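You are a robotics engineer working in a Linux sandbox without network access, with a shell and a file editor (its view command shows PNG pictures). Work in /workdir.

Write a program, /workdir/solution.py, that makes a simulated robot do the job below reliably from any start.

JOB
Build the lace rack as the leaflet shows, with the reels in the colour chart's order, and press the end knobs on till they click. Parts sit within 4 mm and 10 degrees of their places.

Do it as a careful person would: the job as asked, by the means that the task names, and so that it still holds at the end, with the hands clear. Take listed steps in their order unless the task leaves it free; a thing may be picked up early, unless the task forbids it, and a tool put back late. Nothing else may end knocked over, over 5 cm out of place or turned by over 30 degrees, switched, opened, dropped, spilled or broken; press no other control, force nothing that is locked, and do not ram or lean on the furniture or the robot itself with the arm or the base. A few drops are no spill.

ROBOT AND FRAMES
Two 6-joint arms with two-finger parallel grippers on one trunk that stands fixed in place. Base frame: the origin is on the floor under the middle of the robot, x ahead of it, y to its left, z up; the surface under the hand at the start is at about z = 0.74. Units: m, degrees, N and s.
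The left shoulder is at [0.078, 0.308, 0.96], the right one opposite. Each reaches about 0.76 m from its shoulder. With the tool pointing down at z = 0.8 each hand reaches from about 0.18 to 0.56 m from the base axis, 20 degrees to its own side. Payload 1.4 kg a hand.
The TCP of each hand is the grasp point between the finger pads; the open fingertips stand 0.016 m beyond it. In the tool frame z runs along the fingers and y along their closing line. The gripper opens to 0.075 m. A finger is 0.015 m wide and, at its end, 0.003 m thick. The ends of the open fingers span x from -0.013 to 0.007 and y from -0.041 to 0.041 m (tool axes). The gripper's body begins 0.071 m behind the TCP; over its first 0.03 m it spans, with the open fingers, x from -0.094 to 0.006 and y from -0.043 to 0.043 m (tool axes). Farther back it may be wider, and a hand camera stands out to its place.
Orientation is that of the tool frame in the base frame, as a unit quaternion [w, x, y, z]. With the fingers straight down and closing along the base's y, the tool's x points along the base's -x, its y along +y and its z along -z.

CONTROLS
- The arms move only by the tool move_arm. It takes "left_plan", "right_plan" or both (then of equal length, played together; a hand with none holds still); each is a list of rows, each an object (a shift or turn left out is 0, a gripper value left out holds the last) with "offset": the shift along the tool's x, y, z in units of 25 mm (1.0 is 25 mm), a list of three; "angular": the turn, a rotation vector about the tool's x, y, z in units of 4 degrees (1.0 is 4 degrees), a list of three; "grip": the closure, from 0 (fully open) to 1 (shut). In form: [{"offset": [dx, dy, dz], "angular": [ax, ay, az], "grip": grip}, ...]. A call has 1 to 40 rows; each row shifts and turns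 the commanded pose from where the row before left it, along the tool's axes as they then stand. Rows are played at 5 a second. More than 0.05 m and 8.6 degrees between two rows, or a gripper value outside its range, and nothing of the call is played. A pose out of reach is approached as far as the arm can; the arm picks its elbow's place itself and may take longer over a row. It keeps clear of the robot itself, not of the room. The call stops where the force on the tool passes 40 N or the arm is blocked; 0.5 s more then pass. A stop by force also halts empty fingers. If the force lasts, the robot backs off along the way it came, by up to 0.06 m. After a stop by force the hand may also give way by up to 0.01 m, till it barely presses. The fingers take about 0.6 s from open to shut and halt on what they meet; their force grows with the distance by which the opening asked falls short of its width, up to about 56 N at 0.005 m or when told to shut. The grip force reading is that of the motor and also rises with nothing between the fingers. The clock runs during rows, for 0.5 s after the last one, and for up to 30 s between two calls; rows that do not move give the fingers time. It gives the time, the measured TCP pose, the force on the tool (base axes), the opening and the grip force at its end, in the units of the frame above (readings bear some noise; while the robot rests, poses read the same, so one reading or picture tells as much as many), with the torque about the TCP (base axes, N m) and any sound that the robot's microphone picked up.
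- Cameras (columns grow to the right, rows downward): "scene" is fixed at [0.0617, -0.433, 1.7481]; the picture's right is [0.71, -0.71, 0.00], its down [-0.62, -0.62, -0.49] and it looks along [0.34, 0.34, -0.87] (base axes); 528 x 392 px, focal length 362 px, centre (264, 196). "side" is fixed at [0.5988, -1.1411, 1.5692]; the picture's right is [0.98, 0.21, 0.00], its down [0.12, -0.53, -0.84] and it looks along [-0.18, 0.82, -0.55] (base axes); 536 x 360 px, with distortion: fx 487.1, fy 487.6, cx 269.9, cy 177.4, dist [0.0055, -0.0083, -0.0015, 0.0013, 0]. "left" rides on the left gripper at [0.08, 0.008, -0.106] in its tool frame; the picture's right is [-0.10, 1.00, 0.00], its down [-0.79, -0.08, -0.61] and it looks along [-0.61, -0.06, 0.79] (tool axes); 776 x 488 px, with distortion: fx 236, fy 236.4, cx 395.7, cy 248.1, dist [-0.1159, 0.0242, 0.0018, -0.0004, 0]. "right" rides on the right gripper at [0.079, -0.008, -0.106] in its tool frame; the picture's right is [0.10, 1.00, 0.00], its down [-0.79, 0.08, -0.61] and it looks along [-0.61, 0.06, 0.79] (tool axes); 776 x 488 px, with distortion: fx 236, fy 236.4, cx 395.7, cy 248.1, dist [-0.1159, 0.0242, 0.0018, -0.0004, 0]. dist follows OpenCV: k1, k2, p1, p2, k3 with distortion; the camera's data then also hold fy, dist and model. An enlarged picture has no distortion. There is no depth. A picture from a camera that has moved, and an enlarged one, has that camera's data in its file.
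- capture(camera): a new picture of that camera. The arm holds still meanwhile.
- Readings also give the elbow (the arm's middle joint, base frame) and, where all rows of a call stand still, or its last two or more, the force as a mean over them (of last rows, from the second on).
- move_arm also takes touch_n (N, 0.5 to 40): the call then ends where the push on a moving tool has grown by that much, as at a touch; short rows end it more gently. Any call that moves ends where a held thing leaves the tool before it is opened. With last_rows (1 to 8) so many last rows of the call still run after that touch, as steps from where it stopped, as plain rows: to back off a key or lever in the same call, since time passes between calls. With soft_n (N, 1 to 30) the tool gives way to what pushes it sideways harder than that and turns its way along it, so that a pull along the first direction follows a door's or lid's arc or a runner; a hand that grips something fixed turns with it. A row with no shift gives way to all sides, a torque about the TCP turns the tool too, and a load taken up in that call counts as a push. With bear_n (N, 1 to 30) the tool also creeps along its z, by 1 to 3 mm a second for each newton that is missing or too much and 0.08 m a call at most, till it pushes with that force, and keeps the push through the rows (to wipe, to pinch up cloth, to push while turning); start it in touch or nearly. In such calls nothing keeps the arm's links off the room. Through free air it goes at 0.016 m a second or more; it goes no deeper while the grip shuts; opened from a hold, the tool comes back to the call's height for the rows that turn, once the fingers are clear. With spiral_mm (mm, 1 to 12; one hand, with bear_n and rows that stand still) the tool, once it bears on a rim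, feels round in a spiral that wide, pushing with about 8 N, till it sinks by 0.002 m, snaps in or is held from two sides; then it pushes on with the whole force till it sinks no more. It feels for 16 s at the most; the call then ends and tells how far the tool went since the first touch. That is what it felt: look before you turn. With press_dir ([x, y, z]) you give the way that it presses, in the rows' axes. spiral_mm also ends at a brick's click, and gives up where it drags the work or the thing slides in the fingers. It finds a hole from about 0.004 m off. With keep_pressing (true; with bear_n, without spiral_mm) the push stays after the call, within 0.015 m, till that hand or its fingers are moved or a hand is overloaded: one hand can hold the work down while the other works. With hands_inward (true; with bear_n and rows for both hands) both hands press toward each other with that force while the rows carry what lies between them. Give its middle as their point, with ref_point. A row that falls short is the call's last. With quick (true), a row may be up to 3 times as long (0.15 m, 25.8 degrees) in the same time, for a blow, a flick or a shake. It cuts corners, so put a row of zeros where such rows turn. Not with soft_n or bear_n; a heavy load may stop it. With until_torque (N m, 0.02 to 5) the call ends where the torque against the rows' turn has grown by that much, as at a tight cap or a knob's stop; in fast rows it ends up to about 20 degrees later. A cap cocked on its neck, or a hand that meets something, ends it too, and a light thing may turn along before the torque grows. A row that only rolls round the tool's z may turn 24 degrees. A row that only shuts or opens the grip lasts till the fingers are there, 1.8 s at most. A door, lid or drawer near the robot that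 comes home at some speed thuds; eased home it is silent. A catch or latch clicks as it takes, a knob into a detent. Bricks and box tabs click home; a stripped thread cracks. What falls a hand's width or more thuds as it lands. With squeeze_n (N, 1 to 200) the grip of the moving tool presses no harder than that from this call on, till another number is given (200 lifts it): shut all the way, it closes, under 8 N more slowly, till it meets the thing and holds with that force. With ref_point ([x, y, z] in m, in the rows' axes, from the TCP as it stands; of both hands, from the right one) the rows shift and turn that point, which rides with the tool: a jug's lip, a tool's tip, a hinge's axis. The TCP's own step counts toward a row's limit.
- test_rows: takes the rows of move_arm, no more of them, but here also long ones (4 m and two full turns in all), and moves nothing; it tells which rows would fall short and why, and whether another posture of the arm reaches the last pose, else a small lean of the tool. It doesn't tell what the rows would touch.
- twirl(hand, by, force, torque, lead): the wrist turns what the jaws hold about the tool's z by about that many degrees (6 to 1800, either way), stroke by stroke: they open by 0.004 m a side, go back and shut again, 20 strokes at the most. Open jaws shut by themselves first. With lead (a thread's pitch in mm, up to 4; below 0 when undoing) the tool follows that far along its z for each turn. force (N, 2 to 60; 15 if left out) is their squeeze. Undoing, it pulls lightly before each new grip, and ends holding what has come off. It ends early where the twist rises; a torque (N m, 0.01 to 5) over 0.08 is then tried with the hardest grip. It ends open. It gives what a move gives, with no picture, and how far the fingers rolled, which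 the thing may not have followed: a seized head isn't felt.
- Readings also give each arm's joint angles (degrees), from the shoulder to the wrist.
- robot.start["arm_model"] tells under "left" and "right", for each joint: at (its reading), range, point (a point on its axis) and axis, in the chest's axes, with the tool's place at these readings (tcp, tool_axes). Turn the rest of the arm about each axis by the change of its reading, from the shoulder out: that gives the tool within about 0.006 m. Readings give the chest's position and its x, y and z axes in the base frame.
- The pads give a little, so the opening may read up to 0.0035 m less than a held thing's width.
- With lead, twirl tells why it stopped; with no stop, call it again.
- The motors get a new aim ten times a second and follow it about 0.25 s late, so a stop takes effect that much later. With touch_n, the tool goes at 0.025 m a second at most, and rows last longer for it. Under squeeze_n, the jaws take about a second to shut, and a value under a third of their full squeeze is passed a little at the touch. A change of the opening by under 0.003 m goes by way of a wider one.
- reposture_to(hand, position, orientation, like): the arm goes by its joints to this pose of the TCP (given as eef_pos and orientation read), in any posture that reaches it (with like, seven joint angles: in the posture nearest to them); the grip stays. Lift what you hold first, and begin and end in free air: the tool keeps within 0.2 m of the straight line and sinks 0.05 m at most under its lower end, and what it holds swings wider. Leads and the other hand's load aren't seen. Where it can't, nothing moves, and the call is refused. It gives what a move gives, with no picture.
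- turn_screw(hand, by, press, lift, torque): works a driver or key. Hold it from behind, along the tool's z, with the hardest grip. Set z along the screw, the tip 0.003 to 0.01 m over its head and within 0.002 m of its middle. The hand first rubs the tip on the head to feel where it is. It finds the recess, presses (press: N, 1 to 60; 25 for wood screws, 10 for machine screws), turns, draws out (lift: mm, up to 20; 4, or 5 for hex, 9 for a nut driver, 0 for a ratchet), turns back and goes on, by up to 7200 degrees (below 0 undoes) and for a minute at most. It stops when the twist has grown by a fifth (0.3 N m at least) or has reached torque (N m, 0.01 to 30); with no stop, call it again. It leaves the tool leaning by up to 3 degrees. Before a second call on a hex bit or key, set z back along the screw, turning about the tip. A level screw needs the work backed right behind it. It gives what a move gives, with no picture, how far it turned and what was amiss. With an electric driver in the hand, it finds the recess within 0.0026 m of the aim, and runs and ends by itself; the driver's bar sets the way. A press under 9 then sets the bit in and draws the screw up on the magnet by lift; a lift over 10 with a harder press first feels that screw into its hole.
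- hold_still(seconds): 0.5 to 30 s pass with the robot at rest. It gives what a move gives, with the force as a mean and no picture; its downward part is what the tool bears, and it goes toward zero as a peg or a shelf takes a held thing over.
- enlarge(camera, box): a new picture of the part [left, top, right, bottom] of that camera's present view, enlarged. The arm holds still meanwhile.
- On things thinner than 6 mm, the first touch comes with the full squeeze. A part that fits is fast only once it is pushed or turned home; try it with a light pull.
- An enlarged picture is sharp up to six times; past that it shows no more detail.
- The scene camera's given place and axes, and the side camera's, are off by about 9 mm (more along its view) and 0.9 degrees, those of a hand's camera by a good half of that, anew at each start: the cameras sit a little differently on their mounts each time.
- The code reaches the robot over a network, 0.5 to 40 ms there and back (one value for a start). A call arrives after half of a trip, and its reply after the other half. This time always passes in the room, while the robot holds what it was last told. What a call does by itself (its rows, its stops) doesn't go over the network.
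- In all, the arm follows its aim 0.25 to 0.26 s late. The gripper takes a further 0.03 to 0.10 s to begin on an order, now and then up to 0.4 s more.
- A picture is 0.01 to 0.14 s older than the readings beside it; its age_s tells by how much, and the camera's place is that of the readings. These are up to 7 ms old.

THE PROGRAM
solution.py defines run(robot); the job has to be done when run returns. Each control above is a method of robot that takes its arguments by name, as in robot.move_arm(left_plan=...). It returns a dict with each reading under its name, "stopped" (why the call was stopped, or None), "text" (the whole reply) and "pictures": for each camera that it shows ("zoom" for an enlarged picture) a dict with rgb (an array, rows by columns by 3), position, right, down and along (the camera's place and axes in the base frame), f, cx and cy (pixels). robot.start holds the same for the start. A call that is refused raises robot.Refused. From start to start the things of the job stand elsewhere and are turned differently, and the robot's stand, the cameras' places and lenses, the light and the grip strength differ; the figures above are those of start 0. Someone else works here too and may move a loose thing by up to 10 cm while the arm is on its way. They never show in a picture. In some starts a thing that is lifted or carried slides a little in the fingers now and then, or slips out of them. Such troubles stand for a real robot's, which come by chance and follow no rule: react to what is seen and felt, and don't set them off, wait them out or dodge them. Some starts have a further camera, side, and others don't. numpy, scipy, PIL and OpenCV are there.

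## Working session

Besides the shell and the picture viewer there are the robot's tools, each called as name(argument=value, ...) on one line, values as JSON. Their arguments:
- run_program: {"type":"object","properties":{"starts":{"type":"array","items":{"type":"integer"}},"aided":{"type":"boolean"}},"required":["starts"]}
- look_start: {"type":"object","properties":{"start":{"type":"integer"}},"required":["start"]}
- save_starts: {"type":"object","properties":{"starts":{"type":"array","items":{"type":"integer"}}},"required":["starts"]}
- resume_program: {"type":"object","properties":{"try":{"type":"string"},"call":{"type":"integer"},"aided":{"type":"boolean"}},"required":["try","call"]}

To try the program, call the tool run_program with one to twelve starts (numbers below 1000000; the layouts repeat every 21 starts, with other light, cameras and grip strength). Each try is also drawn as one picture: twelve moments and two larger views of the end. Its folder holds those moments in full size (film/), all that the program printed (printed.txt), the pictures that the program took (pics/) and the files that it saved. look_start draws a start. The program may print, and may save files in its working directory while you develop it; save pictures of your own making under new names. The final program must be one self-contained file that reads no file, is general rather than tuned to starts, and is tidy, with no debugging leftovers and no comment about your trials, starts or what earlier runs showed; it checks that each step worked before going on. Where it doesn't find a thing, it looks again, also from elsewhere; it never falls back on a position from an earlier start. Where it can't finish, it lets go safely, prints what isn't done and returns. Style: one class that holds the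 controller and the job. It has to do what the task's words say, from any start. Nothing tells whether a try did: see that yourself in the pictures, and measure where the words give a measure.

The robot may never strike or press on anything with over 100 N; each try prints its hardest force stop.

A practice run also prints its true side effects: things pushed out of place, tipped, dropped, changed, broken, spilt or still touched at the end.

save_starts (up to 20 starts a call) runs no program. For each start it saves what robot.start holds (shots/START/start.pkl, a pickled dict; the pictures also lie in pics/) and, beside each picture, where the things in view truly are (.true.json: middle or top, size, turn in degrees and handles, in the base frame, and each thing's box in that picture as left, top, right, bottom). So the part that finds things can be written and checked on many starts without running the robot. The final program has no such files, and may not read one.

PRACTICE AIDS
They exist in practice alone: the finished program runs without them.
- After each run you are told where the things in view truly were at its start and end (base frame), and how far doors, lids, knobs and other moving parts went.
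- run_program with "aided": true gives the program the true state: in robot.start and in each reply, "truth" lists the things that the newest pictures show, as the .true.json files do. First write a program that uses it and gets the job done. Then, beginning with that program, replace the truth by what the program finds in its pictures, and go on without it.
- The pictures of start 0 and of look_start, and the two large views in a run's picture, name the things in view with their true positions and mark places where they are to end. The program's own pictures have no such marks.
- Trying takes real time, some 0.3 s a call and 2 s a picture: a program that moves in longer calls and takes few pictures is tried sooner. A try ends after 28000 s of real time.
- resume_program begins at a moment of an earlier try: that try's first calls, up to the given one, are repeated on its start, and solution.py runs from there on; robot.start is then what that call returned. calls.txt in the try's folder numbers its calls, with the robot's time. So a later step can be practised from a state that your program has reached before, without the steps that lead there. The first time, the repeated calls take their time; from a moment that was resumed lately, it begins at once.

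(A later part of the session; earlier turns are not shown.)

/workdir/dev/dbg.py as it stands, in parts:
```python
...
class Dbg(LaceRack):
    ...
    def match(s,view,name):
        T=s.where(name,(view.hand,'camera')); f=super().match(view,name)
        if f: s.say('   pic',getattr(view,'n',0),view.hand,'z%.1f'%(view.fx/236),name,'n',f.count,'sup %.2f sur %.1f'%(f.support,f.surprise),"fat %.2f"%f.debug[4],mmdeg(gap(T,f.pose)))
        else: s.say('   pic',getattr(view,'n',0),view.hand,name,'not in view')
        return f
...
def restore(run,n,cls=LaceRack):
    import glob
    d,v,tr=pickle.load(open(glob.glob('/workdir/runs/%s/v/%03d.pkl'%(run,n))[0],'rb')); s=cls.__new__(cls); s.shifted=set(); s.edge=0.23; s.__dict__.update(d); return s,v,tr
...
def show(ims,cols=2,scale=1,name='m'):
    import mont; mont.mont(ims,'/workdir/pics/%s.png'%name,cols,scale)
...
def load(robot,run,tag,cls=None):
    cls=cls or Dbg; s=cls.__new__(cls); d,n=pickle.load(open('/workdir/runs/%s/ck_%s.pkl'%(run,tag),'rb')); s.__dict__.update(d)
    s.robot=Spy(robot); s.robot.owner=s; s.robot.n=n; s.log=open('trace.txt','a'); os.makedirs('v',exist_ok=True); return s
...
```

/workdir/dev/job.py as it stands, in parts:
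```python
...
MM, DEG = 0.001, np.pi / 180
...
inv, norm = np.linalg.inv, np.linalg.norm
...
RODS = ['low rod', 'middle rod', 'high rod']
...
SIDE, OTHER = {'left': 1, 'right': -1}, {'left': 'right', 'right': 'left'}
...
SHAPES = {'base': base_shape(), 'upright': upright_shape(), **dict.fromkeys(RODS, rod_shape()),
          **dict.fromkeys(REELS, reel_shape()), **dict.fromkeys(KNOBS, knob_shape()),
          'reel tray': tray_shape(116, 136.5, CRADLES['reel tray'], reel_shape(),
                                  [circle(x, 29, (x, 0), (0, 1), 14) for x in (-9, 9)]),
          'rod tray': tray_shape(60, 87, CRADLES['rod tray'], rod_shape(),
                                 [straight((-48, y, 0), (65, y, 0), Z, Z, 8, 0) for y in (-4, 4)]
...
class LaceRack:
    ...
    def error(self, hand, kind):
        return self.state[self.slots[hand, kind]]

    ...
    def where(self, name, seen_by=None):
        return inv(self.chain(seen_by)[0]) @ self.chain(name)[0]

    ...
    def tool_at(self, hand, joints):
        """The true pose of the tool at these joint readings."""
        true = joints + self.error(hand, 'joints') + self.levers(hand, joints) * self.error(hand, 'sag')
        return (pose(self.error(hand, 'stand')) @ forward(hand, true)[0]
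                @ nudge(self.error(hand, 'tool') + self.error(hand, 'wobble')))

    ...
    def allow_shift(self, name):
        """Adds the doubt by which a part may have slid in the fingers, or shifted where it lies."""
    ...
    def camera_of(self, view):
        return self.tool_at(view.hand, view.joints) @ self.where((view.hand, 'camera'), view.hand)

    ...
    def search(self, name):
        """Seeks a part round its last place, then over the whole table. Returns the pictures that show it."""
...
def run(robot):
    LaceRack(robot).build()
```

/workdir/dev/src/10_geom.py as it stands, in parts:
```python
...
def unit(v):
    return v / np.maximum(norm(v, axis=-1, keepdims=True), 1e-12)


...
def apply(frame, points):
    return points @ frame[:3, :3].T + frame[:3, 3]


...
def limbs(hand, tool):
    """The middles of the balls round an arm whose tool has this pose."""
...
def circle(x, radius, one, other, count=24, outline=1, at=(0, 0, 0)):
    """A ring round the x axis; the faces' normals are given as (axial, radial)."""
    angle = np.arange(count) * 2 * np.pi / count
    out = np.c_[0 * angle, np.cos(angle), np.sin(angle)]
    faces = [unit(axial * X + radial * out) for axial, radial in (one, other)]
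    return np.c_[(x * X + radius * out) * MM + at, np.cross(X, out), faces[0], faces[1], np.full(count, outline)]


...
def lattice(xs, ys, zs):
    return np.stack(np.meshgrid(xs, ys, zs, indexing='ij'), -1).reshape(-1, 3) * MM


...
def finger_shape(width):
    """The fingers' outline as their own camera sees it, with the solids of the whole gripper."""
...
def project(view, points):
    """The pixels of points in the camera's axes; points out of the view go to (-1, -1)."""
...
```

View /workdir/pics/m.png

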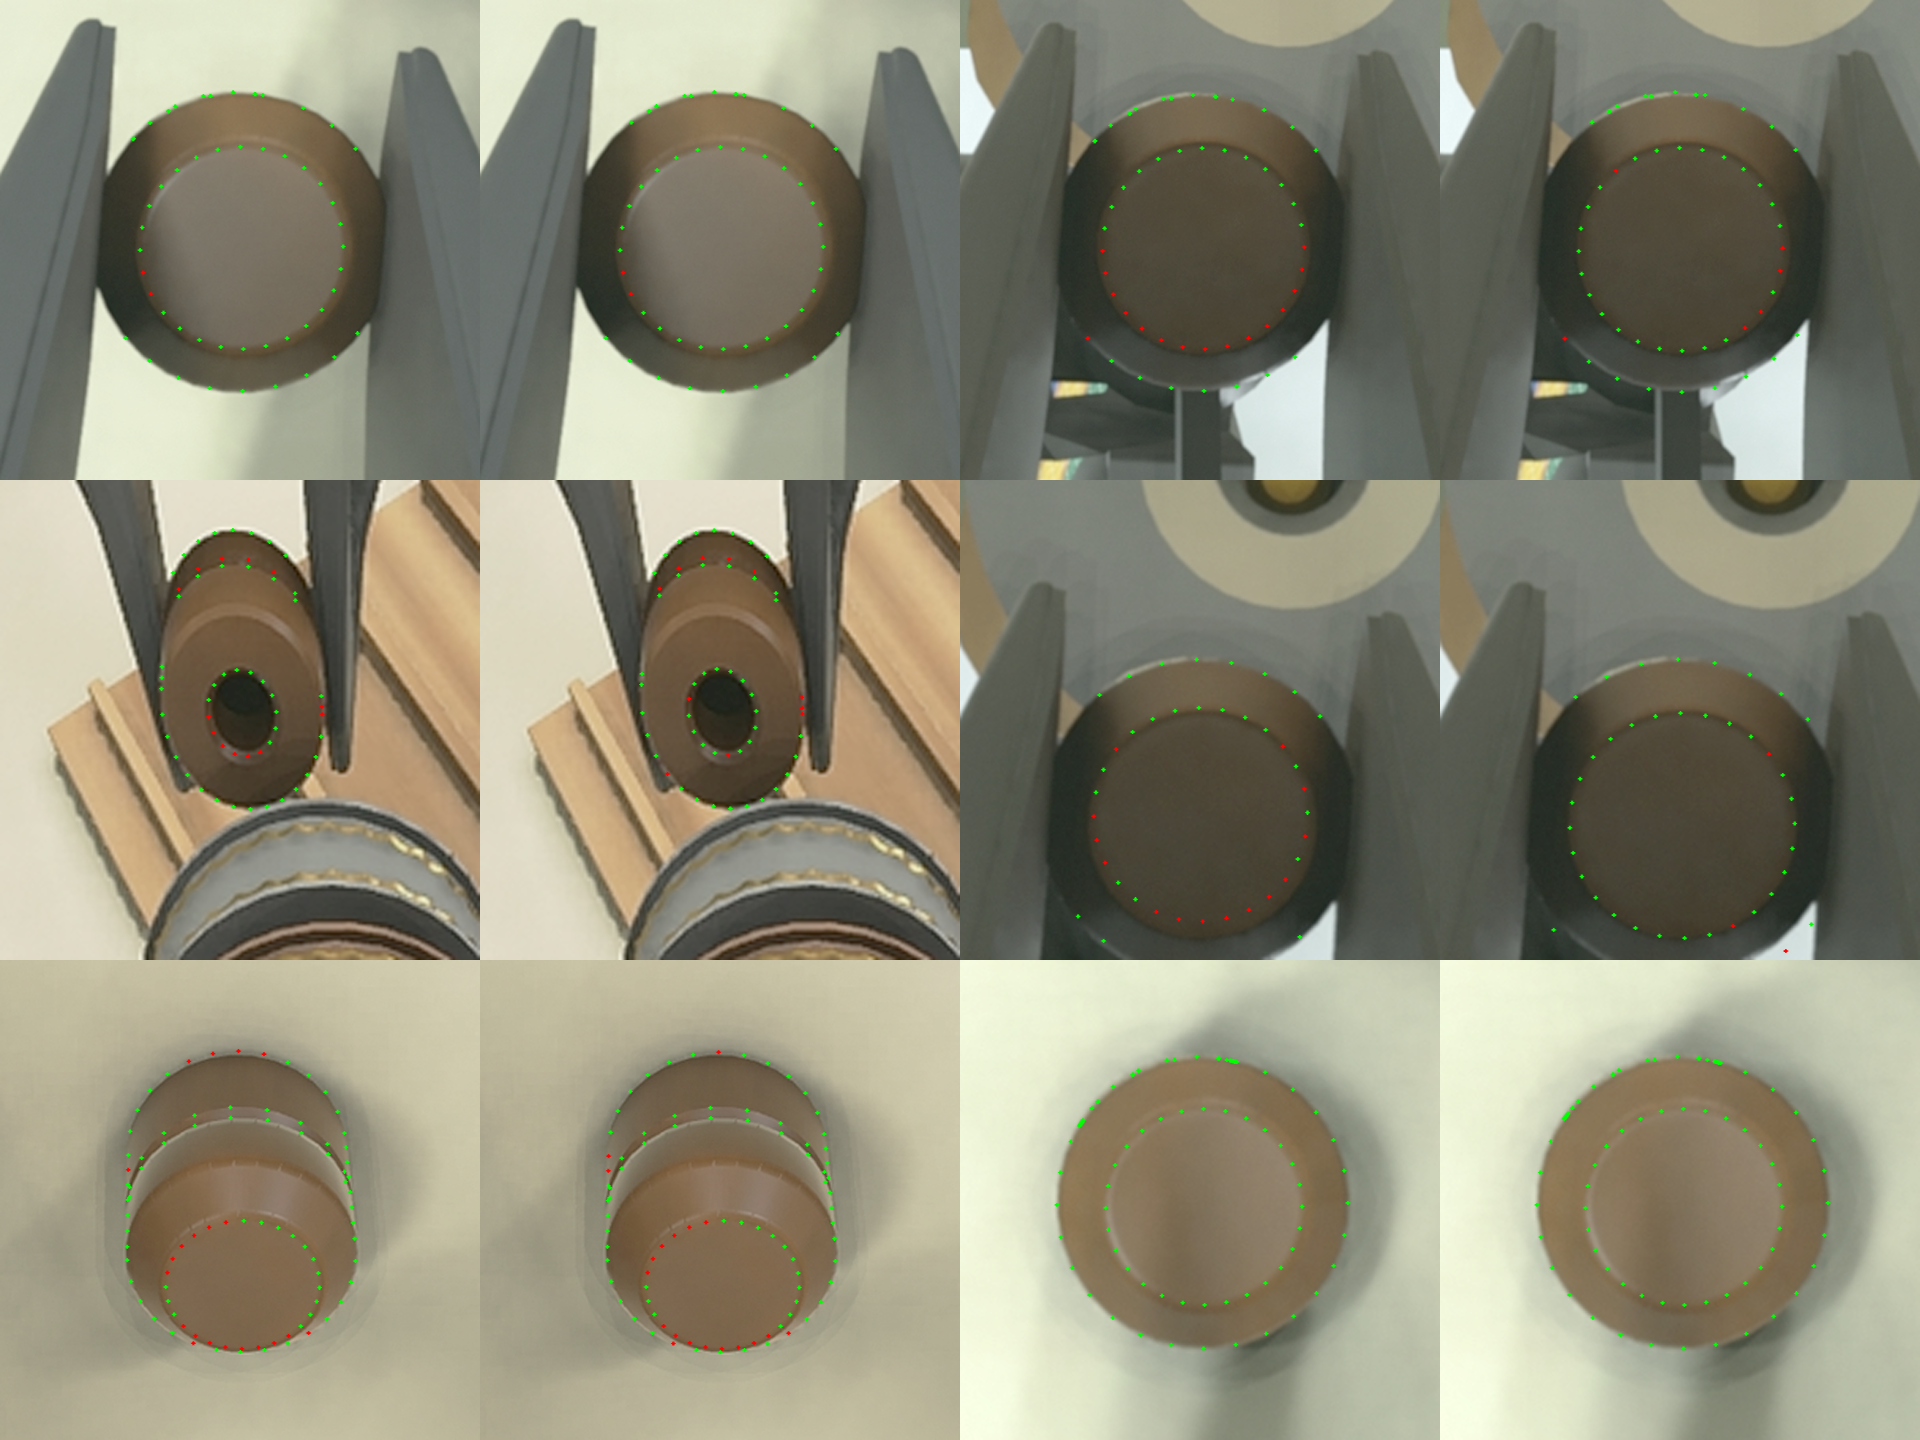

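```bash
cd /workdir/dev; cat > a6.py <<'EOF'
from dbg import *
import re,sys
from multiprocessing import Pool
def job(run):
    L=open(run+'/trace.txt').read().splitlines(); run=run.split('/')[-1]; P={}; out=[]
    for l in L:
        m=re.search(r'pic (\d+) (\w+) z(\S+) (.*) n (\d+) sup (\S+) sur (\S+)',l)
        if m and int(m.group(1))>12 and m.group(4) in SHAPES and m.group(4)!='base': P.setdefault((int(m.group(1)),m.group(4)),[]).append(m)
    for (n,name),ms in P.items():
        if len(ms)!=2: continue
        s,v,_=restore(run,n)
        if name not in s.known: continue
        T=s.where(name,(v.hand,'camera')); a=s.match(v,name); s.allow_shift(name); b=s.match(v,name)
        if not a or not b: continue
        S=SHAPES[name].skin; p,q=apply(T,S),apply(b.pose,S); d=norm(np.cross(unit(p),q),axis=1)
        par=s.parent[name]; how='own' if par==v.hand else 'other' if par in SIDE else 'rack' if par in RODS+['upright','base'] else 'table'
        out.append((run[9:],n,name,how,a.support,a.surprise,b.support,d.mean()/MM,d.max()/MM,a.count))
    return out
if __name__=='__main__':
    with Pool(2) as p: R=sum(p.map(job,sorted(glob.glob('/workdir/runs/022_*'))),[])
    pickle.dump(R,open('/tmp/a6.pkl','wb'))
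EOF
OMP_NUM_THREADS=1 OPENBLAS_NUM_THREADS=1 timeout 570 python3 a6.py; python3 - <<'EOF'
import pickle
R=pickle.load(open('/tmp/a6.pkl','rb')); print(len(R))
for how in ('own','other'):
    print(how,sum(r[3]==how for r in R))
    for r in R:
        if r[3]==how and (r[6]-r[4]>0.12 or r[5]>4): print('  %s %3d %-11s %s n%d %.2f/%.1f -> %.2f d %.1f %.1f'%(r[0],r[1],r[2],r[3],r[9],r[4],r[5],r[6],r[7],r[8]))
EOF
```

```text
1380
own 857
  126  51 middle rod  own n28 0.65/1.2 -> 0.82 d 1.5 3.4
  126  57 middle rod  own n28 0.67/1.1 -> 0.81 d 2.2 5.0
  127  39 low rod     own n30 0.56/0.1 -> 0.77 d 4.6 8.1
  127  52 middle rod  own n30 0.66/0.7 -> 0.97 d 3.4 6.3
  127  63 high rod    own n28 0.57/0.9 -> 0.71 d 2.0 3.4
  127 204 second knob own n46 0.62/0.3 -> 0.75 d 0.5 0.7
  127 205 second knob own n46 0.65/1.3 -> 0.80 d 0.6 0.9
  128 126 high rod    own n34 0.68/2.2 -> 0.80 d 4.4 5.9
  130  27 upright     own n38 0.78/0.6 -> 0.91 d 6.1 10.9
  130  84 orange      own n51 0.59/1.9 -> 0.90 d 1.7 2.8
  130 137 pink        own n52 0.52/0.3 -> 0.87 d 2.8 3.9
  130 203 second knob own n50 0.59/0.6 -> 0.74 d 0.5 0.8
  130 219 third knob  own n45 0.54/0.9 -> 0.75 d 1.9 3.5
  131  73 high rod    own n30 0.78/0.7 -> 0.96 d 1.7 2.6
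  131 139 high rod    own n33 0.49/0.4 -> 0.76 d 3.5 4.6
  131 155 orange      own n43 0.47/1.2 -> 0.92 d 2.2 3.1
  131 171 green       own n51 0.49/1.3 -> 0.89 d 5.6 8.0
  131 196 purple      own n44 0.67/1.3 -> 0.87 d 1.3 2.0
  131 204 pink        own n58 0.51/1.5 -> 0.72 d 3.4 4.8
  131 207 pink        own n47 0.56/0.6 -> 0.84 d 0.5 1.0
  132  52 middle rod  own n30 0.58/0.5 -> 0.98 d 4.3 7.2
  132  69 high rod    own n30 0.59/0.9 -> 0.78 d 5.0 8.5
  132  70 high rod    own n30 0.58/0.4 -> 0.97 d 4.3 7.8
  132 139 purple      own n60 0.63/1.2 -> 0.86 d 3.8 5.0
  133  52 middle rod  own n29 0.69/0.4 -> 0.85 d 1.4 2.9
  133  61 middle rod  own n32 0.68/0.7 -> 0.84 d 4.0 5.9
  133  85 high rod    own n30 0.64/0.4 -> 0.90 d 2.0 2.6
  133 247 third knob  own n39 0.51/2.2 -> 0.74 d 2.4 2.9
  133 268 third knob  own n46 0.59/0.6 -> 0.73 d 1.1 1.7
  133 270 third knob  own n52 0.58/0.5 -> 0.71 d 0.3 0.5
  133 322 third knob  own n46 0.59/0.8 -> 0.72 d 1.3 2.0
  134  38 low rod     own n28 0.62/0.3 -> 0.84 d 7.3 8.1
  134 117 yellow      own n58 0.66/0.4 -> 0.81 d 1.3 2.7
  134 130 yellow      own n60 0.66/1.1 -> 0.78 d 1.2 2.3
  134 202 pink        own n60 0.69/0.4 -> 0.81 d 0.4 0.9
  135  51 low rod     own n28 0.66/0.6 -> 0.81 d 0.5 0.9
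  135  84 middle rod  own n30 0.65/0.1 -> 0.86 d 4.4 8.0
  135  85 middle rod  own n32 0.61/0.2 -> 0.98 d 6.8 9.7
  135  91 middle rod  own n10 0.60/0.2 -> 0.74 d 0.6 1.4
  135 117 high rod    own n32 0.54/0.2 -> 0.69 d 8.3 9.8
  136  49 middle rod  own n28 0.73/1.1 -> 0.90 d 1.3 1.9
other 270
  126  55 middle rod  other n48 0.49/0.8 -> 0.66 d 2.2 5.3
  128  78 high rod    other n34 0.57/0.8 -> 0.84 d 2.3 5.2
  128  84 high rod    other n34 0.60/1.3 -> 0.85 d 3.6 4.9
  128  98 high rod    other n34 0.59/1.0 -> 0.73 d 3.0 6.3
  128 110 high rod    other n28 0.58/0.7 -> 0.89 d 1.5 3.7
  128 124 high rod    other n33 0.59/1.3 -> 0.83 d 4.4 5.3
  130  54 middle rod  other n39 0.40/1.0 -> 0.67 d 2.5 3.7
  131  56 middle rod  other n36 0.62/1.7 -> 0.76 d 1.6 3.9
  131  69 high rod    other n28 0.56/0.8 -> 0.74 d 2.1 4.4
  131  83 high rod    other n39 0.43/2.3 -> 0.71 d 3.1 6.3
  131  90 high rod    other n34 0.50/0.9 -> 0.64 d 6.4 7.6
  131  97 high rod    other n35 0.49/1.7 -> 0.81 d 3.3 5.3
  131 104 high rod    other n34 0.51/0.8 -> 0.75 d 4.8 7.4
  131 116 high rod    other n27 0.56/1.7 -> 0.72 d 2.3 4.3
  131 123 high rod    other n32 0.50/0.9 -> 0.83 d 4.4 5.7
  133  64 middle rod  other n44 0.50/1.1 -> 0.92 d 5.1 7.0
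  133 271 third knob  other n60 0.41/1.3 -> 0.63 d 4.4 4.7
  133 335 third knob  other n56 0.40/0.6 -> 0.58 d 2.4 2.6
  133 340 third knob  other n44 0.37/0.3 -> 0.59 d 1.8 2.2
  133 361 third knob  other n53 0.37/1.2 -> 0.52 d 1.5 2.9
  135  42 low rod     other n31 0.45/1.1 -> 0.85 d 3.1 3.5
  135 114 high rod    other n31 0.54/1.4 -> 0.84 d 2.9 6.4
  137  40 low rod     other n31 0.62/1.0 -> 0.77 d 2.1 2.6
  137  64 high rod    other n27 0.55/1.1 -> 0.88 d 2.3 5.7
  138  69 high rod    other n29 0.59/0.8 -> 0.82 d 3.3 5.4
```

```bash
cd /workdir/dev; python3 - <<'EOF'
import pickle
R=pickle.load(open('/tmp/a6.pkl','rb'))
for how in ('rack','table'):
    print(how,sum(r[3]==how for r in R), 'under 0.45 both:',sum(r[3]==how and max(r[4],r[6])<0.45 for r in R))
    for r in R:
        if r[3]==how and (r[4]<0.55 or r[5]>4) and r[6]>0.5 and (r[6]-r[4]>0.12 or r[5]>4): print('  %s %3d %-11s %s n%d %.2f/%.1f -> %.2f d %.1f %.1f'%(r[0],r[1],r[2],r[3],r[9],r[4],r[5],r[6],r[7],r[8]))
EOF
```

```text
rack 240 under 0.45 both: 41
  126 188 green       rack n85 0.64/4.5 -> 0.70 d 7.2 8.8
  126 204 pink        rack n86 0.42/3.0 -> 0.78 d 6.8 8.9
  127 191 green       rack n85 0.30/2.4 -> 0.69 d 9.2 11.5
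  127 205 pink        rack n55 0.53/0.8 -> 0.65 d 1.1 1.5
  127 223 grey        rack n85 0.28/1.3 -> 0.76 d 7.1 8.7
  130 188 green       rack n56 0.51/0.2 -> 0.64 d 0.9 1.7
  130 206 pink        rack n82 0.31/1.1 -> 0.78 d 6.9 8.3
  130 222 grey        rack n81 0.68/4.0 -> 0.74 d 4.9 6.9
  131 257 green       rack n87 0.47/2.3 -> 0.71 d 6.6 8.5
  132 177 black       rack n62 0.53/0.5 -> 0.67 d 4.6 6.1
  132 217 pink        rack n87 0.50/2.5 -> 0.79 d 7.2 8.8
  132 231 grey        rack n55 0.53/0.4 -> 0.71 d 0.7 1.0
  132 233 grey        rack n87 0.41/2.0 -> 0.79 d 5.7 9.3
  133 216 green       rack n59 0.51/0.7 -> 0.63 d 1.4 2.2
  133 234 pink        rack n87 0.42/2.2 -> 0.72 d 6.8 7.7
  133 253 grey        rack n53 0.54/0.9 -> 0.66 d 1.6 2.8
  133 278 high rod    rack n15 0.53/0.2 -> 0.96 d 0.9 2.3
  133 296 grey        rack n68 0.47/1.6 -> 0.63 d 1.5 1.9
  133 298 grey        rack n60 0.50/2.6 -> 0.75 d 5.7 7.7
  133 317 grey        rack n53 0.51/1.1 -> 0.65 d 1.6 2.3
  134 161 low rod     rack n26 0.44/1.1 -> 0.93 d 1.3 2.8
  134 169 low rod     rack n18 0.47/1.5 -> 0.87 d 1.5 3.0
  134 252 green       rack n87 0.37/2.8 -> 0.65 d 6.9 9.3
  134 263 pink        rack n60 0.41/0.9 -> 0.77 d 6.3 7.7
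  134 268 pink        rack n86 0.41/2.9 -> 0.71 d 7.4 9.3
  134 284 grey        rack n81 0.54/2.9 -> 0.73 d 5.6 7.5
  135  47 upright     rack n41 0.50/2.4 -> 0.75 d 3.3 4.4
  135  54 upright     rack n45 0.47/2.3 -> 0.72 d 2.9 3.9
  137 184 low rod     rack n31 0.34/1.1 -> 0.80 d 4.6 5.8
  137 191 green       rack n90 0.41/3.3 -> 0.58 d 7.9 10.1
  138 124 middle rod  rack n35 0.54/0.8 -> 0.72 d 4.4 6.0
  138 187 green       rack n60 0.52/0.4 -> 0.66 d 1.5 2.7
  138 189 green       rack n87 0.25/1.0 -> 0.77 d 7.9 9.1
  138 205 pink        rack n86 0.29/0.7 -> 0.77 d 6.4 8.3
table 13 under 0.45 both: 4
  131  49 middle rod  table n87 0.37/1.1 -> 0.57 d 10.9 11.1
```

```bash
cd /workdir/dev; grep -v "stops so far\|head pan" ../runs/022_start137/trace.txt | awk '/STEP the second knob/{p=1} p' | grep -vE "z1.0 .*knob|candidate|not in view" | head -50 | cut -c1-220; grep -E "edge|candidate .*knob" ../runs/022_start137/trace.txt | head -8
```

```text
  749 566 STEP the second knob
  760 568 PICK second knob left 0.3412
  768 571    pic 192 left z4.9 second knob n 70 sup 0.71 sur 1.5 [-1.5 -1.9  1.7  0.   0.1  0. ]
  769 573    pic 193 left z4.9 second knob n 70 sup 0.73 sur 1.2 [-1.2 -0.7  0.6 -0.   0.   0.1]
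  774 578 RESYNC left [-26143.6  37397.4 141660.7    343.5   2652.5  -5125.7] [-2077.8  6196.6 -1117.5  -394.2  -287.3   -74.2]
  774 578 TROUBLE the arm stopped: stopped in row 1 (left hand): the force on the tool passed its limit at 45 N (the readings are from after the stop); the commanded pose is now the measured one
  782 580 STEP the second knob
  782 580 PICK second knob left 0.4074
  790 582 RESYNC left [-25241.3  14671.7 140485.2   1038.5   2331.9  -4912.4] [-1702.1 10562.7  1614.3   -80.2   174.1  -248.2]
  790 582 TROUBLE the arm stopped: stopped in row 21 (left hand): the force on the tool passed its limit at 40 N (the readings are from after the stop); the commanded pose is now the measured one
  795 584 STEP the second knob
  795 584 PICK second knob left 0.4074
  803 586 RESYNC left [-23525.1  16460.3 140713.7   1041.3   2808.3  -5017.6] [-3546.5  8313.3  1622.8   -38.9  -244.2  -161.9]
  803 586 TROUBLE the arm stopped: stopped in row 24 (left hand): the force on the tool passed its limit at 47 N (the readings are from after the stop); the commanded pose is now the measured one
  809 588 STEP the second knob
  809 588 PICK second knob left 0.4074
  817 591    pic 194 left z4.9 second knob n 70 sup 0.70 sur 0.6 [-0.7 -0.2 -0.6  0.   0.1 -0. ]
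  819 593    pic 195 left z4.9 second knob n 70 sup 0.73 sur 1.1 [-1.  -0.2  0.9 -0.   0.   0.1]
  822 596 RESYNC left [-25805.2  37137.5 142002.9    369.    2639.7  -5116. ] [-1842.8  5061.8 -1814.   -350.6  -123.4   -82.5]
  822 596 TROUBLE the arm stopped: stopped in row 1 (left hand): the force on the tool passed its limit at 42 N (the readings are from after the stop); the commanded pose is now the measured one
  830 598 STEP the second knob
  830 598 PICK second knob left 0.3966
  838 600 RESYNC left [-25720.2  14568.  140651.2   1081.    2442.8  -4990.9] [-1639.7  9878.7  1442.8   -69.5   132.4  -198. ]
  838 600 TROUBLE the arm stopped: stopped in row 21 (left hand): the force on the tool passed its limit at 40 N (the readings are from after the stop); the commanded pose is now the measured one
  844 602 STEP the second knob
  844 602 PICK second knob left 0.3966
  852 605    pic 196 left z4.9 second knob n 70 sup 0.71 sur 0.8 [-0.9 -0.2  0.2  0.   0.   0. ]
  853 607    pic 197 left z4.9 second knob n 70 sup 0.76 sur 0.7 [-0.7 -0.3  0.4 -0.  -0.   0.1]
  858 612 RESYNC left [-26220.3  37420.3 141776.3    348.5   2668.4  -5095.7] [-1966.6  6007.3 -1100.2  -387.6  -285.   -164.6]
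  858 612 TROUBLE the arm stopped: stopped in row 1 (left hand): the force on the tool passed its limit at 45 N (the readings are from after the stop); the commanded pose is now the measured one
   39  30 edge 0.2150
   39  30   candidate first knob 2.3002 [270.  335.8 -17.2]
   39  30   candidate first knob 2.2088 [269.8 334.6 -47.8]
   39  30   candidate first knob 2.1540 [269.8 334.6 -38.6]
   39  30   candidate first knob 2.1086 [270.  335.7 -17.4]
   39  30   candidate first knob 2.1066 [208.   53.8 144.9]
   39  30   candidate first knob 2.0221 [207.4  55.3 112.9]
   39  30   candidate first knob 1.9838 [207.   57.4  46.2]
```

```bash
cd /workdir/dev; grep -v "stops so far\|head pan" ../runs/022_start133/trace.txt | awk '/WAY/{p=1} p' | grep -vE "candidate|not in view" | head -70 | cut -c1-260
```

```text
   37  30 WAY 16 [346.8 -45.  179. ] [400.  -20.  -97.5]
   37  30 DRAG left 16 16
   73  33    pic 17 left z1.5 base n 69 sup 0.87 sur 2.6 [ 1.2  3.8  2.1  0.8 -0.3 -0.1]
   75  35    pic 18 left z1.0 base n 88 sup 0.91 sur 1.5 [ 1.2  0.3  0.2  0.3 -0.2 -0. ]
   76  36 at grasp base [ 0.6 -0.5  0.3  0.3  0.  -0.2]
   80  38 RESYNC left [-46509.1  52864.3  74123.6   2111.5    714.7   2210.8] [-1987.8 -4942.2 -1812.6  -255.4   277.7  -595.7]
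   80  38 TROUBLE the arm stopped: stopped in row 6 (left hand): the arm was blocked; the commanded pose is now the measured one
   88  41 STEP the upright
   88  41 WAY 16 [ 342.4  -52.2 -177. ] [410.  -20.  -97.5]
   88  41 DRAG left 16 16
   97  44    pic 19 left z1.5 base n 67 sup 0.87 sur 1.5 [ 0.2 -0.6  0.8  0.5 -0.4 -0.2]
   99  46    pic 20 left z1.0 base n 85 sup 0.92 sur 1.4 [-0.9 -1.3  0.2  0.  -0.2  0.2]
  100  47 at grasp base [-1.5 -0.5 -0.1 -0.1  0.   0.4]
  104  49   dragged [-13.2 -19.7  23.7] [-5.8 -6.9  7.5] 7.3995 [ 0.   0.   4.6  0.4 -0.   0. ] [9.6, 5.1, -8.1] 0.0536 [-47450.9  51675.1  74990.2   2057.     603.6   1697.7]
  107  50   dragged [-5.8 -6.9 36.3] [0.8 0.2 7.9] 8.2947 [ 0.   0.   5.5  0.7 -0.4  0. ] [4.4, 0.1, -10.8] 0.0540 [-47920.2  48779.1  80515.7   1805.8    405.7    839.1]
  111  51   dragged [-9.2 10.2 36.7] [-0.4  4.9  7.6] 9.3186 [ 0.   0.   5.7  1.4 -0.9  0. ] [6.2, -4.3, -9.7] 0.0540 [-47953.2  43504.3  90591.4   1453.5    193.4     -4.1]
  114  52   dragged [19.6 14.9 36.4] [5.1 5.5 7.4] 10.5434 [ 0.   0.   6.6  0.3 -0.6  0. ] [-0.9, -8.3, -7.2] 0.0541 [-46080.4  42510.4  91996.9   1509.3    -28.5   -731.4]
  116  53   dragged [25.1 15.5 21.8] [6.3 3.8 4.6] 11.5806 [ 0.   0.   5.8 -0.  -0.7 -0. ] [-10.8, -2.0, -12.2] 0.0537 [-43422.4  42474.4  92245.7   1535.    -109.7  -1082.7]
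  118  54   dragged [26.3 13.8 19. ] [3.4 1.9 2.7] 12.1523 [ 0.   0.   6.5 -0.2 -0.4 -0. ] [-11.5, -2.8, -14.8] 0.0534 [-40683.5  43147.9  90696.8   1630.3   -202.8  -1398.8]
  120  55   dragged [23.4 11.9 17.1] [-0.2  1.3  1.6] 12.2958 [ 0.   0.   7.1  0.1 -0.4  0. ] [-7.0, -3.9, -12.3] 0.0535 [-38148.6  44001.9  88894.9   1706.2   -289.1  -1709. ]
  122  56 RESYNC left [-37097.7  46010.6  85704.9   1711.4   -264.2  -1623.1] [ 3203.6 -4292.4 -4680.7  -936.9  -544.9  -294.3]
  122  56 TROUBLE the arm stopped: stopped in row 3 (left hand): the arm was blocked; the commanded pose is now the measured one
  129  59 STEP the upright
  129  59 WAY 1 [415.3 -23.2 -98.8] [415.3 -23.2 -98.8]
  129  59 PICK upright left 1.8866
  135  62    pic 21 left z1.0 upright n 83 sup 0.86 sur 0.8 [-0.7 -0.7 -0.8 -0.1  0.2  0.1]
  137  64    pic 22 left z1.0 upright n 68 sup 0.87 sur 0.7 [-0.4 -0.5 -0.5 -0.   0.2  0. ]
  140  68 at grasp upright [ 0.6 -0.4  0.4 -0.1  0.2 -0. ]
  143  71    pic 23 left z1.0 upright n 36 sup 0.84 sur 1.1 [-1.2 -0.8  1.2 -0.3  0.8  0.1]
  143  71    pic 23 left z1.0 upright n 36 sup 0.84 sur 0.6 [-1.2  0.1  1.5  0.2  0.7  0.2]
  147  73    pic 24 right z2.4 base n 129 sup 0.75 sur 1.4 [-1.3 -3.6  2.5 -0.3  0.2 -1. ]
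  152  75    pic 25 left z1.0 upright n 36 sup 0.89 sur 0.5 [ 0.1  0.4  0.3  0.3 -0.  -0. ]
  152  75    pic 25 left z1.0 upright n 36 sup 0.90 sur 0.4 [ 0.2  1.7  1.   1.  -0.1 -0. ]
  152  76    pic 26 right z1.6 base n 129 sup 0.73 sur 1.6 [ 0.3  0.2 -0.2 -0.   0.1 -0.2]
  152  76    pic 26 right z1.6 upright n 109 sup 0.68 sur 1.3 [-1.2  0.2 -1.8 -0.2  0.4  0.3]
  152  76    pic 26 right z1.6 upright n 110 sup 0.68 sur 0.6 [-1.4  0.2 -1.8 -0.3  0.8  0.5]
  152  77    pic 27 left z1.0 base n 34 sup 0.89 sur 0.7 [ 0.7 -0.3  0.  -0.1 -0.2  0.1]
  152  77    pic 27 left z1.0 upright n 36 sup 0.89 sur 0.4 [ 0.1  0.   0.2  0.  -0.  -0. ]
  152  77    pic 27 left z1.0 upright n 36 sup 0.90 sur 0.4 [ 0.5  1.8  1.1  1.  -0.2 -0.1]
  154  78   line up [ 3.3  4.3 -1.2]
  154  79    pic 28 right z1.7 base n 111 sup 0.79 sur 1.1 [ 0.1  0.1  0.  -0.   0.1 -0.1]
  154  79    pic 28 right z1.7 upright n 112 sup 0.70 sur 2.9 [ 1.9 -1.1 -1.9  0.1 -0.2 -0.2]
  154  79    pic 28 right z1.7 upright n 113 sup 0.70 sur 0.9 [ 2.  -1.2 -2.2  0.1 -0.8 -0.6]
  154  80    pic 29 left z1.0 base n 34 sup 0.86 sur 0.9 [ 0.6 -0.1  0.  -0.1 -0.2  0.1]
  154  80    pic 29 left z1.0 upright n 36 sup 0.91 sur 0.3 [ 0.   0.   0.1  0.   0.  -0. ]
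  154  80    pic 29 left z1.0 upright n 36 sup 0.93 sur 0.3 [ 0.1  1.7  1.   0.8 -0.  -0. ]
  155  81   line up [ 1.7  2.3 -0.6]
  156  82   line up [ 0.5  2.1 -0.3]
  162  87    pic 30 right z1.9 base n 107 sup 0.78 sur 1.3 [ 0.2  0.3 -0.1  0.   0.  -0.1]
  162  87    pic 30 right z1.9 upright n 86 sup 0.64 sur 0.6 [ 2.   0.1  0.3 -0.1 -0.2  0.6]
  162  87    pic 30 right z1.9 upright n 86 sup 0.64 sur 0.6 [ 2.1  0.1  0.3 -0.1 -0.2  0.7]
  167  92    pic 31 right z1.9 base n 107 sup 0.75 sur 1.1 [ 0.1  0.2 -0.1  0.   0.  -0. ]
  167  92    pic 31 right z1.9 upright n 101 sup 0.62 sur 0.9 [ 0.1 -0.1  0.1  0.3  0.1  0.1]
  167  92    truth upright [431.  19. 836.] yaw -101.0 tilt 0 | belief-truth [-10.3   4.8   0.4] yaw -99.9
  167  92 STEP the low rod
  167  92 PICK low rod left 1.7408
  174  95    pic 32 left z2.6 low rod n 87 sup 0.55 sur 1.2 [-3.9 -0.1 -3.5  0.   0.   0.9]
  174  95    pic 32 left z2.6 low rod n 94 sup 0.30 sur 1.3 [ 3.1 -5.1  3.  -0.  -0.   2.5]
  174  95   ends 0.4994 0.3749
  174  95    pic 32 left z2.6 low rod n 87 sup 0.79 sur 1.2 [-2.8 -1.  -1.5  0.  -0.  -0. ]
  175  97    pic 33 left z2.2 low rod n 81 sup 0.76 sur 0.3 [-0.1  0.3  0.   0.   0.1 -0.1]
  178 100 at grasp low rod [ 0.1 -1.1 -0.6  0.4  0.2  0.1]
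  181 103    pic 34 left z1.7 low rod n 28 sup 0.83 sur 0.5 [ 0.4  0.1 -0.3  0.1  0.5  0.2]
  181 103    pic 34 left z1.7 low rod n 28 sup 0.82 sur 0.5 [ 0.7  0.1 -0.8  0.3  1.8  0.3]
  185 106    pic 35 left z1.7 low rod n 28 sup 0.81 sur 0.3 [ 0.1  0.  -0.2  0.   0.3  0.1]
  185 106    pic 35 left z1.7 low rod n 28 sup 0.80 sur 0.4 [ 0.3  0.  -1.1  0.1  1.   0.2]
  185 107    pic 36 left z1.5 upright n 28 sup 0.74 sur 1.1 [-0.5 -1.9  0.5 -0.4  0.1 -0.2]
  185 107    pic 36 left z1.5 base n 80 sup 0.64 sur 1.2 [ 0.4 -0.2 -0.4 -0.3 -0.   0.3]
  185 107 tip [-60.7   0.1  -1.5]
  185 108    pic 37 right z1.7 upright n 128 sup 0.67 sur 1.6 [-1.7 -0.4  0.7 -0.4  0.3 -0.4]
```

```bash
cd /workdir/dev; python3 - <<'EOF'
from dbg import *
s,v,tr=restore('022_start137',193)
print({k:(s.error('left',k)/(DEG if k=='joints' else MM)).round(1).tolist() for k in ('joints','stand')})
for q in ([-26143.6,37397.4,141660.7,343.5,2652.5,-5125.7],[-25241.3,14671.7,140485.2,1038.5,2331.9,-4912.4],[-23525.1,16460.3,140713.7,1041.3,2808.3,-5017.6]):
    q=np.r_[np.array(q[:3])/1000,np.array(q[3:])*DEG]*DEG; T=s.tool_at('left',q); P=finger_shape(.042).skin; W=apply(T,P)
    print('tool',T[:3,3]/MM,'z',T[:3,2].round(2).tolist(),'x',T[:3,0].round(2).tolist())
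    for i in np.argsort(W[:,0])[:4]: print('   ',P[i]/MM,W[i]/MM)
    print('   limbs',(limbs('left',T)/MM).round().tolist())
print(s.where('second knob')[:3,3]/MM)
EOF
ls ../runs/022_start137/ ../runs/022_start137/film | head -40
```

```text
{'joints': [0.5, -0.4, 0.0, -3.1, 0.7, 1.0], 'stand': [1.3, 3.2, 2.4]}
tool [210.   63.4 773.3] z [-0.33, -0.65, -0.68] x [-0.3, -0.61, 0.73]
    [ 6. 24. 16.] [181.4  60.  767. ]
    [ 2. 24. 16.] [182.6  62.4 764.1]
    [ 6.  25.5  6.9] [183.1  66.6 773.2]
    [-2. 24. 16.] [183.8  64.9 761.2]
   limbs [[278.0, 199.0, 1064.0], [280.0, 198.0, 994.0], [281.0, 197.0, 929.0], [280.0, 198.0, 889.0], [310.0, 184.0, 857.0], [342.0, 169.0, 856.0], [278.0, 199.0, 855.0], [267.0, 176.0, 831.0]]
tool [245.7  60.7 852.8] z [-0.16, -0.66, -0.74] x [-0.5, -0.59, 0.63]
    [ 94.  20. -92.] [196.2  74.5 975.5]
    [  94.   20. -120.] [200.6  92.9 996.2]
    [ 66.  20. -92.] [210.1  91.1 957.8]
    [  6.  49. -66.] [211.2 123.3 893.9]
   limbs [[229.0, 225.0, 1143.0], [257.0, 212.0, 1079.0], [282.0, 201.0, 1021.0], [288.0, 198.0, 981.0], [324.0, 182.0, 958.0], [356.0, 168.0, 963.0], [294.0, 196.0, 948.0], [288.0, 173.0, 922.0]]
tool [241.8  57.5 866.2] z [-0.21, -0.74, -0.64] x [-0.4, -0.53, 0.75]
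    [ 94.  20. -92.] [205.8  83.8 991.5]
    [  6.  49. -66.] [209.9 123.4 903.9]
    [  6.   46.2 -56.9] [210.4 115.6 898.6]
    [  6.   43.5 -47.8] [210.9 107.7 893.3]
   limbs [[236.0, 228.0, 1137.0], [262.0, 217.0, 1073.0], [286.0, 207.0, 1013.0], [291.0, 205.0, 974.0], [327.0, 191.0, 948.0], [359.0, 177.0, 953.0], [295.0, 204.0, 940.0], [288.0, 178.0, 918.0]]
[206.9  55.7 750.6]
../runs/022_start137/:
calls.txt
film
film.png
pics
printed.txt
solution.py
trace.txt
v

../runs/022_start137/film:
00_0s.png
01_25s.png
02_88s.png
03_114s.png
04_147s.png
05_212s.png
06_266s.png
07_368s.png
08_459s.png
09_566s.png
10_782s.png
11_866s.png
```

```bash
cd /workdir/dev; python3 - <<'EOF'
from dbg import *
from PIL import Image
ims=[np.array(Image.open('../runs/022_start137/film/10_782s.png').convert('RGB'))]
print(ims[0].shape)
s,v,tr=restore('022_start137',192)
import glob
for n in (3,5,7,9,11,13,15):
    s,v,tr=restore('022_start137',n); print(n,v.hand,v.fx)
s0,_,_=restore('022_start137',193)
for n in (5,7,13):
    s,v,tr=restore('022_start137',n); im=v.rgb.copy(); C=inv(s0.camera_of(v))
    for z in (800,905):
        for p in project(v,apply(C,lattice([180],np.arange(-470,471,10),[z]))):
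            if p[0]>0: cv2.circle(im,(int(p[0]),int(p[1])),1,(255,0,0) if z==800 else (0,255,0),-1)
    ims.append(im)
ims[0]=cv2.resize(ims[0],(776,488))
show(ims,2,1)
EOF
```

```text
(400, 640, 3)
3 left 236.0
5 left 236.0
7 left 236.0
9 right 236.0
11 right 236.0
13 right 236.0
15 right 236.0
```

View /workdir/pics/m.png

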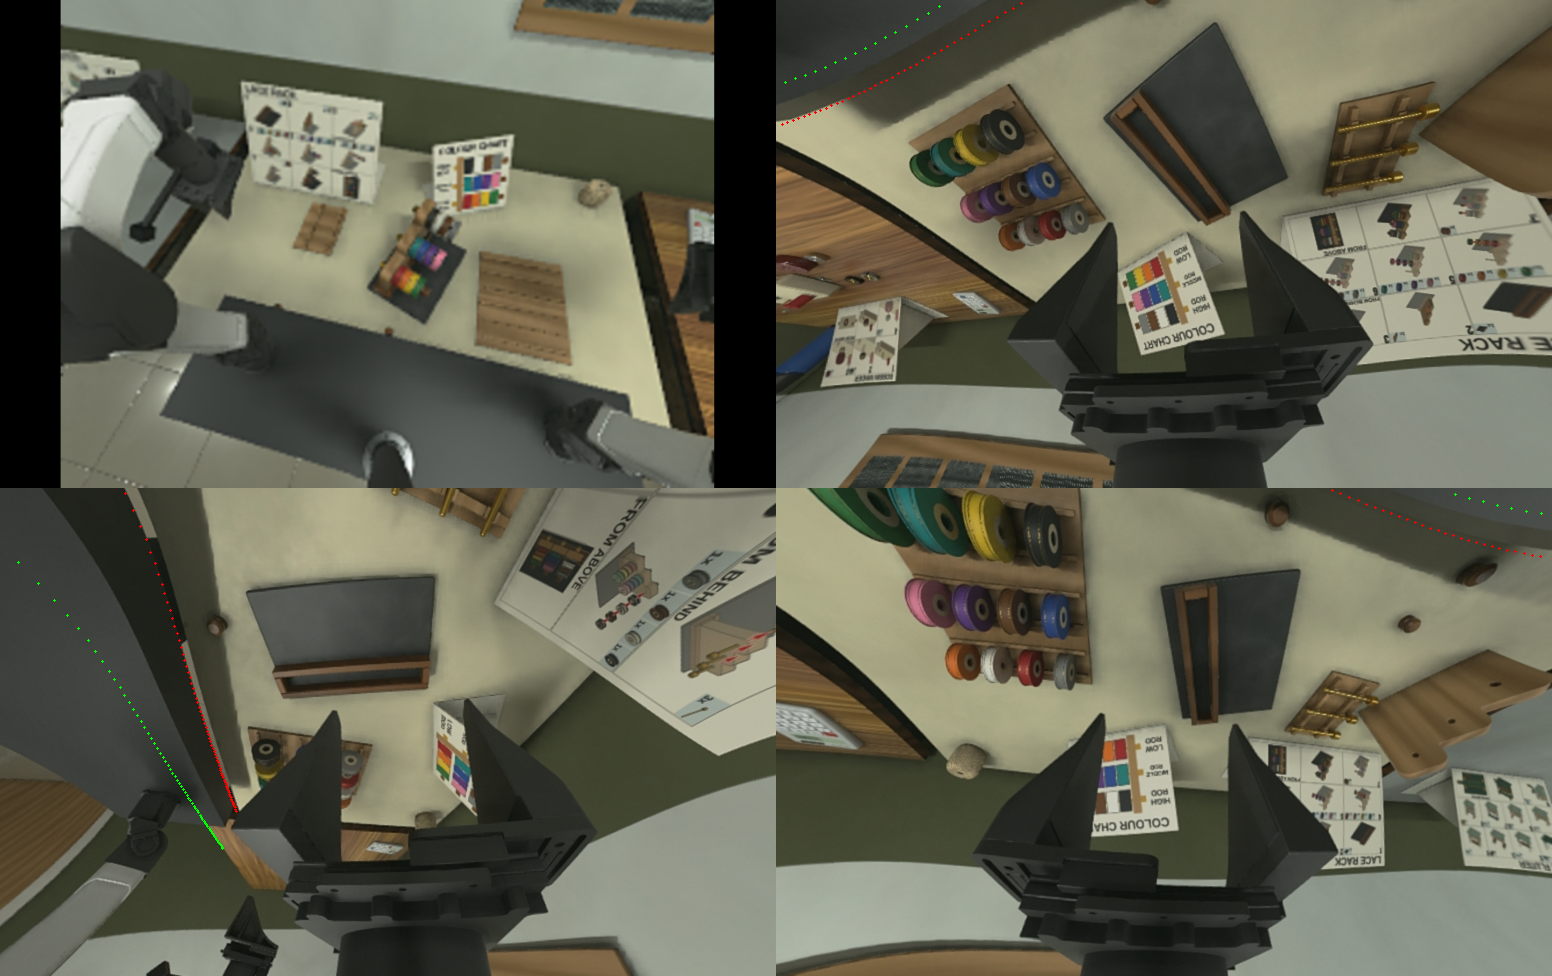

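```bash
cd /workdir/dev; cat > d1.py <<'EOF'
from dbg import *
xs,zs=np.arange(140,240,2),np.arange(780,960,2); ims=[]
for st in (126,127,128,130,131,132,133,134,135,136,137,138):
    run='022_start%d'%st; s0,_,tr=restore(run,30); U=[t for t in tr if 'base' in t['name']]
    S=np.zeros((len(zs),len(xs))); N=0*S
    for n in range(1,17):
        s,v,_=restore(run,n)
        if v.fx>240: continue
        C=inv(s0.camera_of(v)); im=cv2.GaussianBlur(np.sqrt(v.rgb.astype(np.float32)+8).mean(2),(0,0),1); G=np.hypot(cv2.Sobel(im,-1,1,0),cv2.Sobel(im,-1,0,1))/8
        P=lattice(xs,np.arange(-400,401,10),zs); px=project(v,apply(C,P)); ok=px[:,0]>0; ok&=px[:,1]<200+abs(px[:,0]-395)*0.8
        g=np.minimum(G[np.rint(px[:,1]).astype(int),np.rint(px[:,0]).astype(int)],0.25)*ok
        S+=g.reshape(len(xs),-1,len(zs)).sum(1).T; N+=ok.reshape(len(xs),-1,len(zs)).sum(1).T
    M=S/(N+10); ims.append(cv2.resize(cv2.applyColorMap((255*M/M.max()).astype(np.uint8),cv2.COLORMAP_JET)[::-1,:,::-1],None,fx=5,fy=5,interpolation=0))
    pk=[]
    for k in range(2):
        i,j=np.unravel_index(M.argmax(),M.shape); pk.append((int(xs[j]),int(zs[i]))); M[max(i-12,0):i+12]=0
    print(st,pk,'base belief-truth',(s0.where('base')[:2,3]-U[0]['centre'][:2])/MM if U else '')
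show(ims,6,1)
EOF
python3 d1.py
```

```text
126 [(158, 792), (170, 870)] base belief-truth [-3.6 -0. ]
127 [(158, 794), (188, 834)] base belief-truth [-4.4  0.4]
128 [(192, 824), (162, 780)] base belief-truth [ 4.7 12.3]
130 [(164, 788), (224, 874)] base belief-truth [ 3.7 -2.6]
131 [(160, 790), (174, 870)] base belief-truth [-1.4  5.7]
132 [(170, 794), (224, 876)] base belief-truth [ 5.9 -9. ]
133 [(182, 836), (158, 864)] base belief-truth [-10.4   4.9]
134 [(186, 834), (156, 794)] base belief-truth [-6.   0.4]
135 [(186, 842), (190, 902)] base belief-truth [-12.7  -4.3]
136 [(152, 792), (152, 856)] base belief-truth [-10.3   0.2]
137 [(140, 814), (162, 838)] base belief-truth [16.9  1.8]
138 [(172, 870), (160, 792)] base belief-truth [-0.1 -0.8]
```

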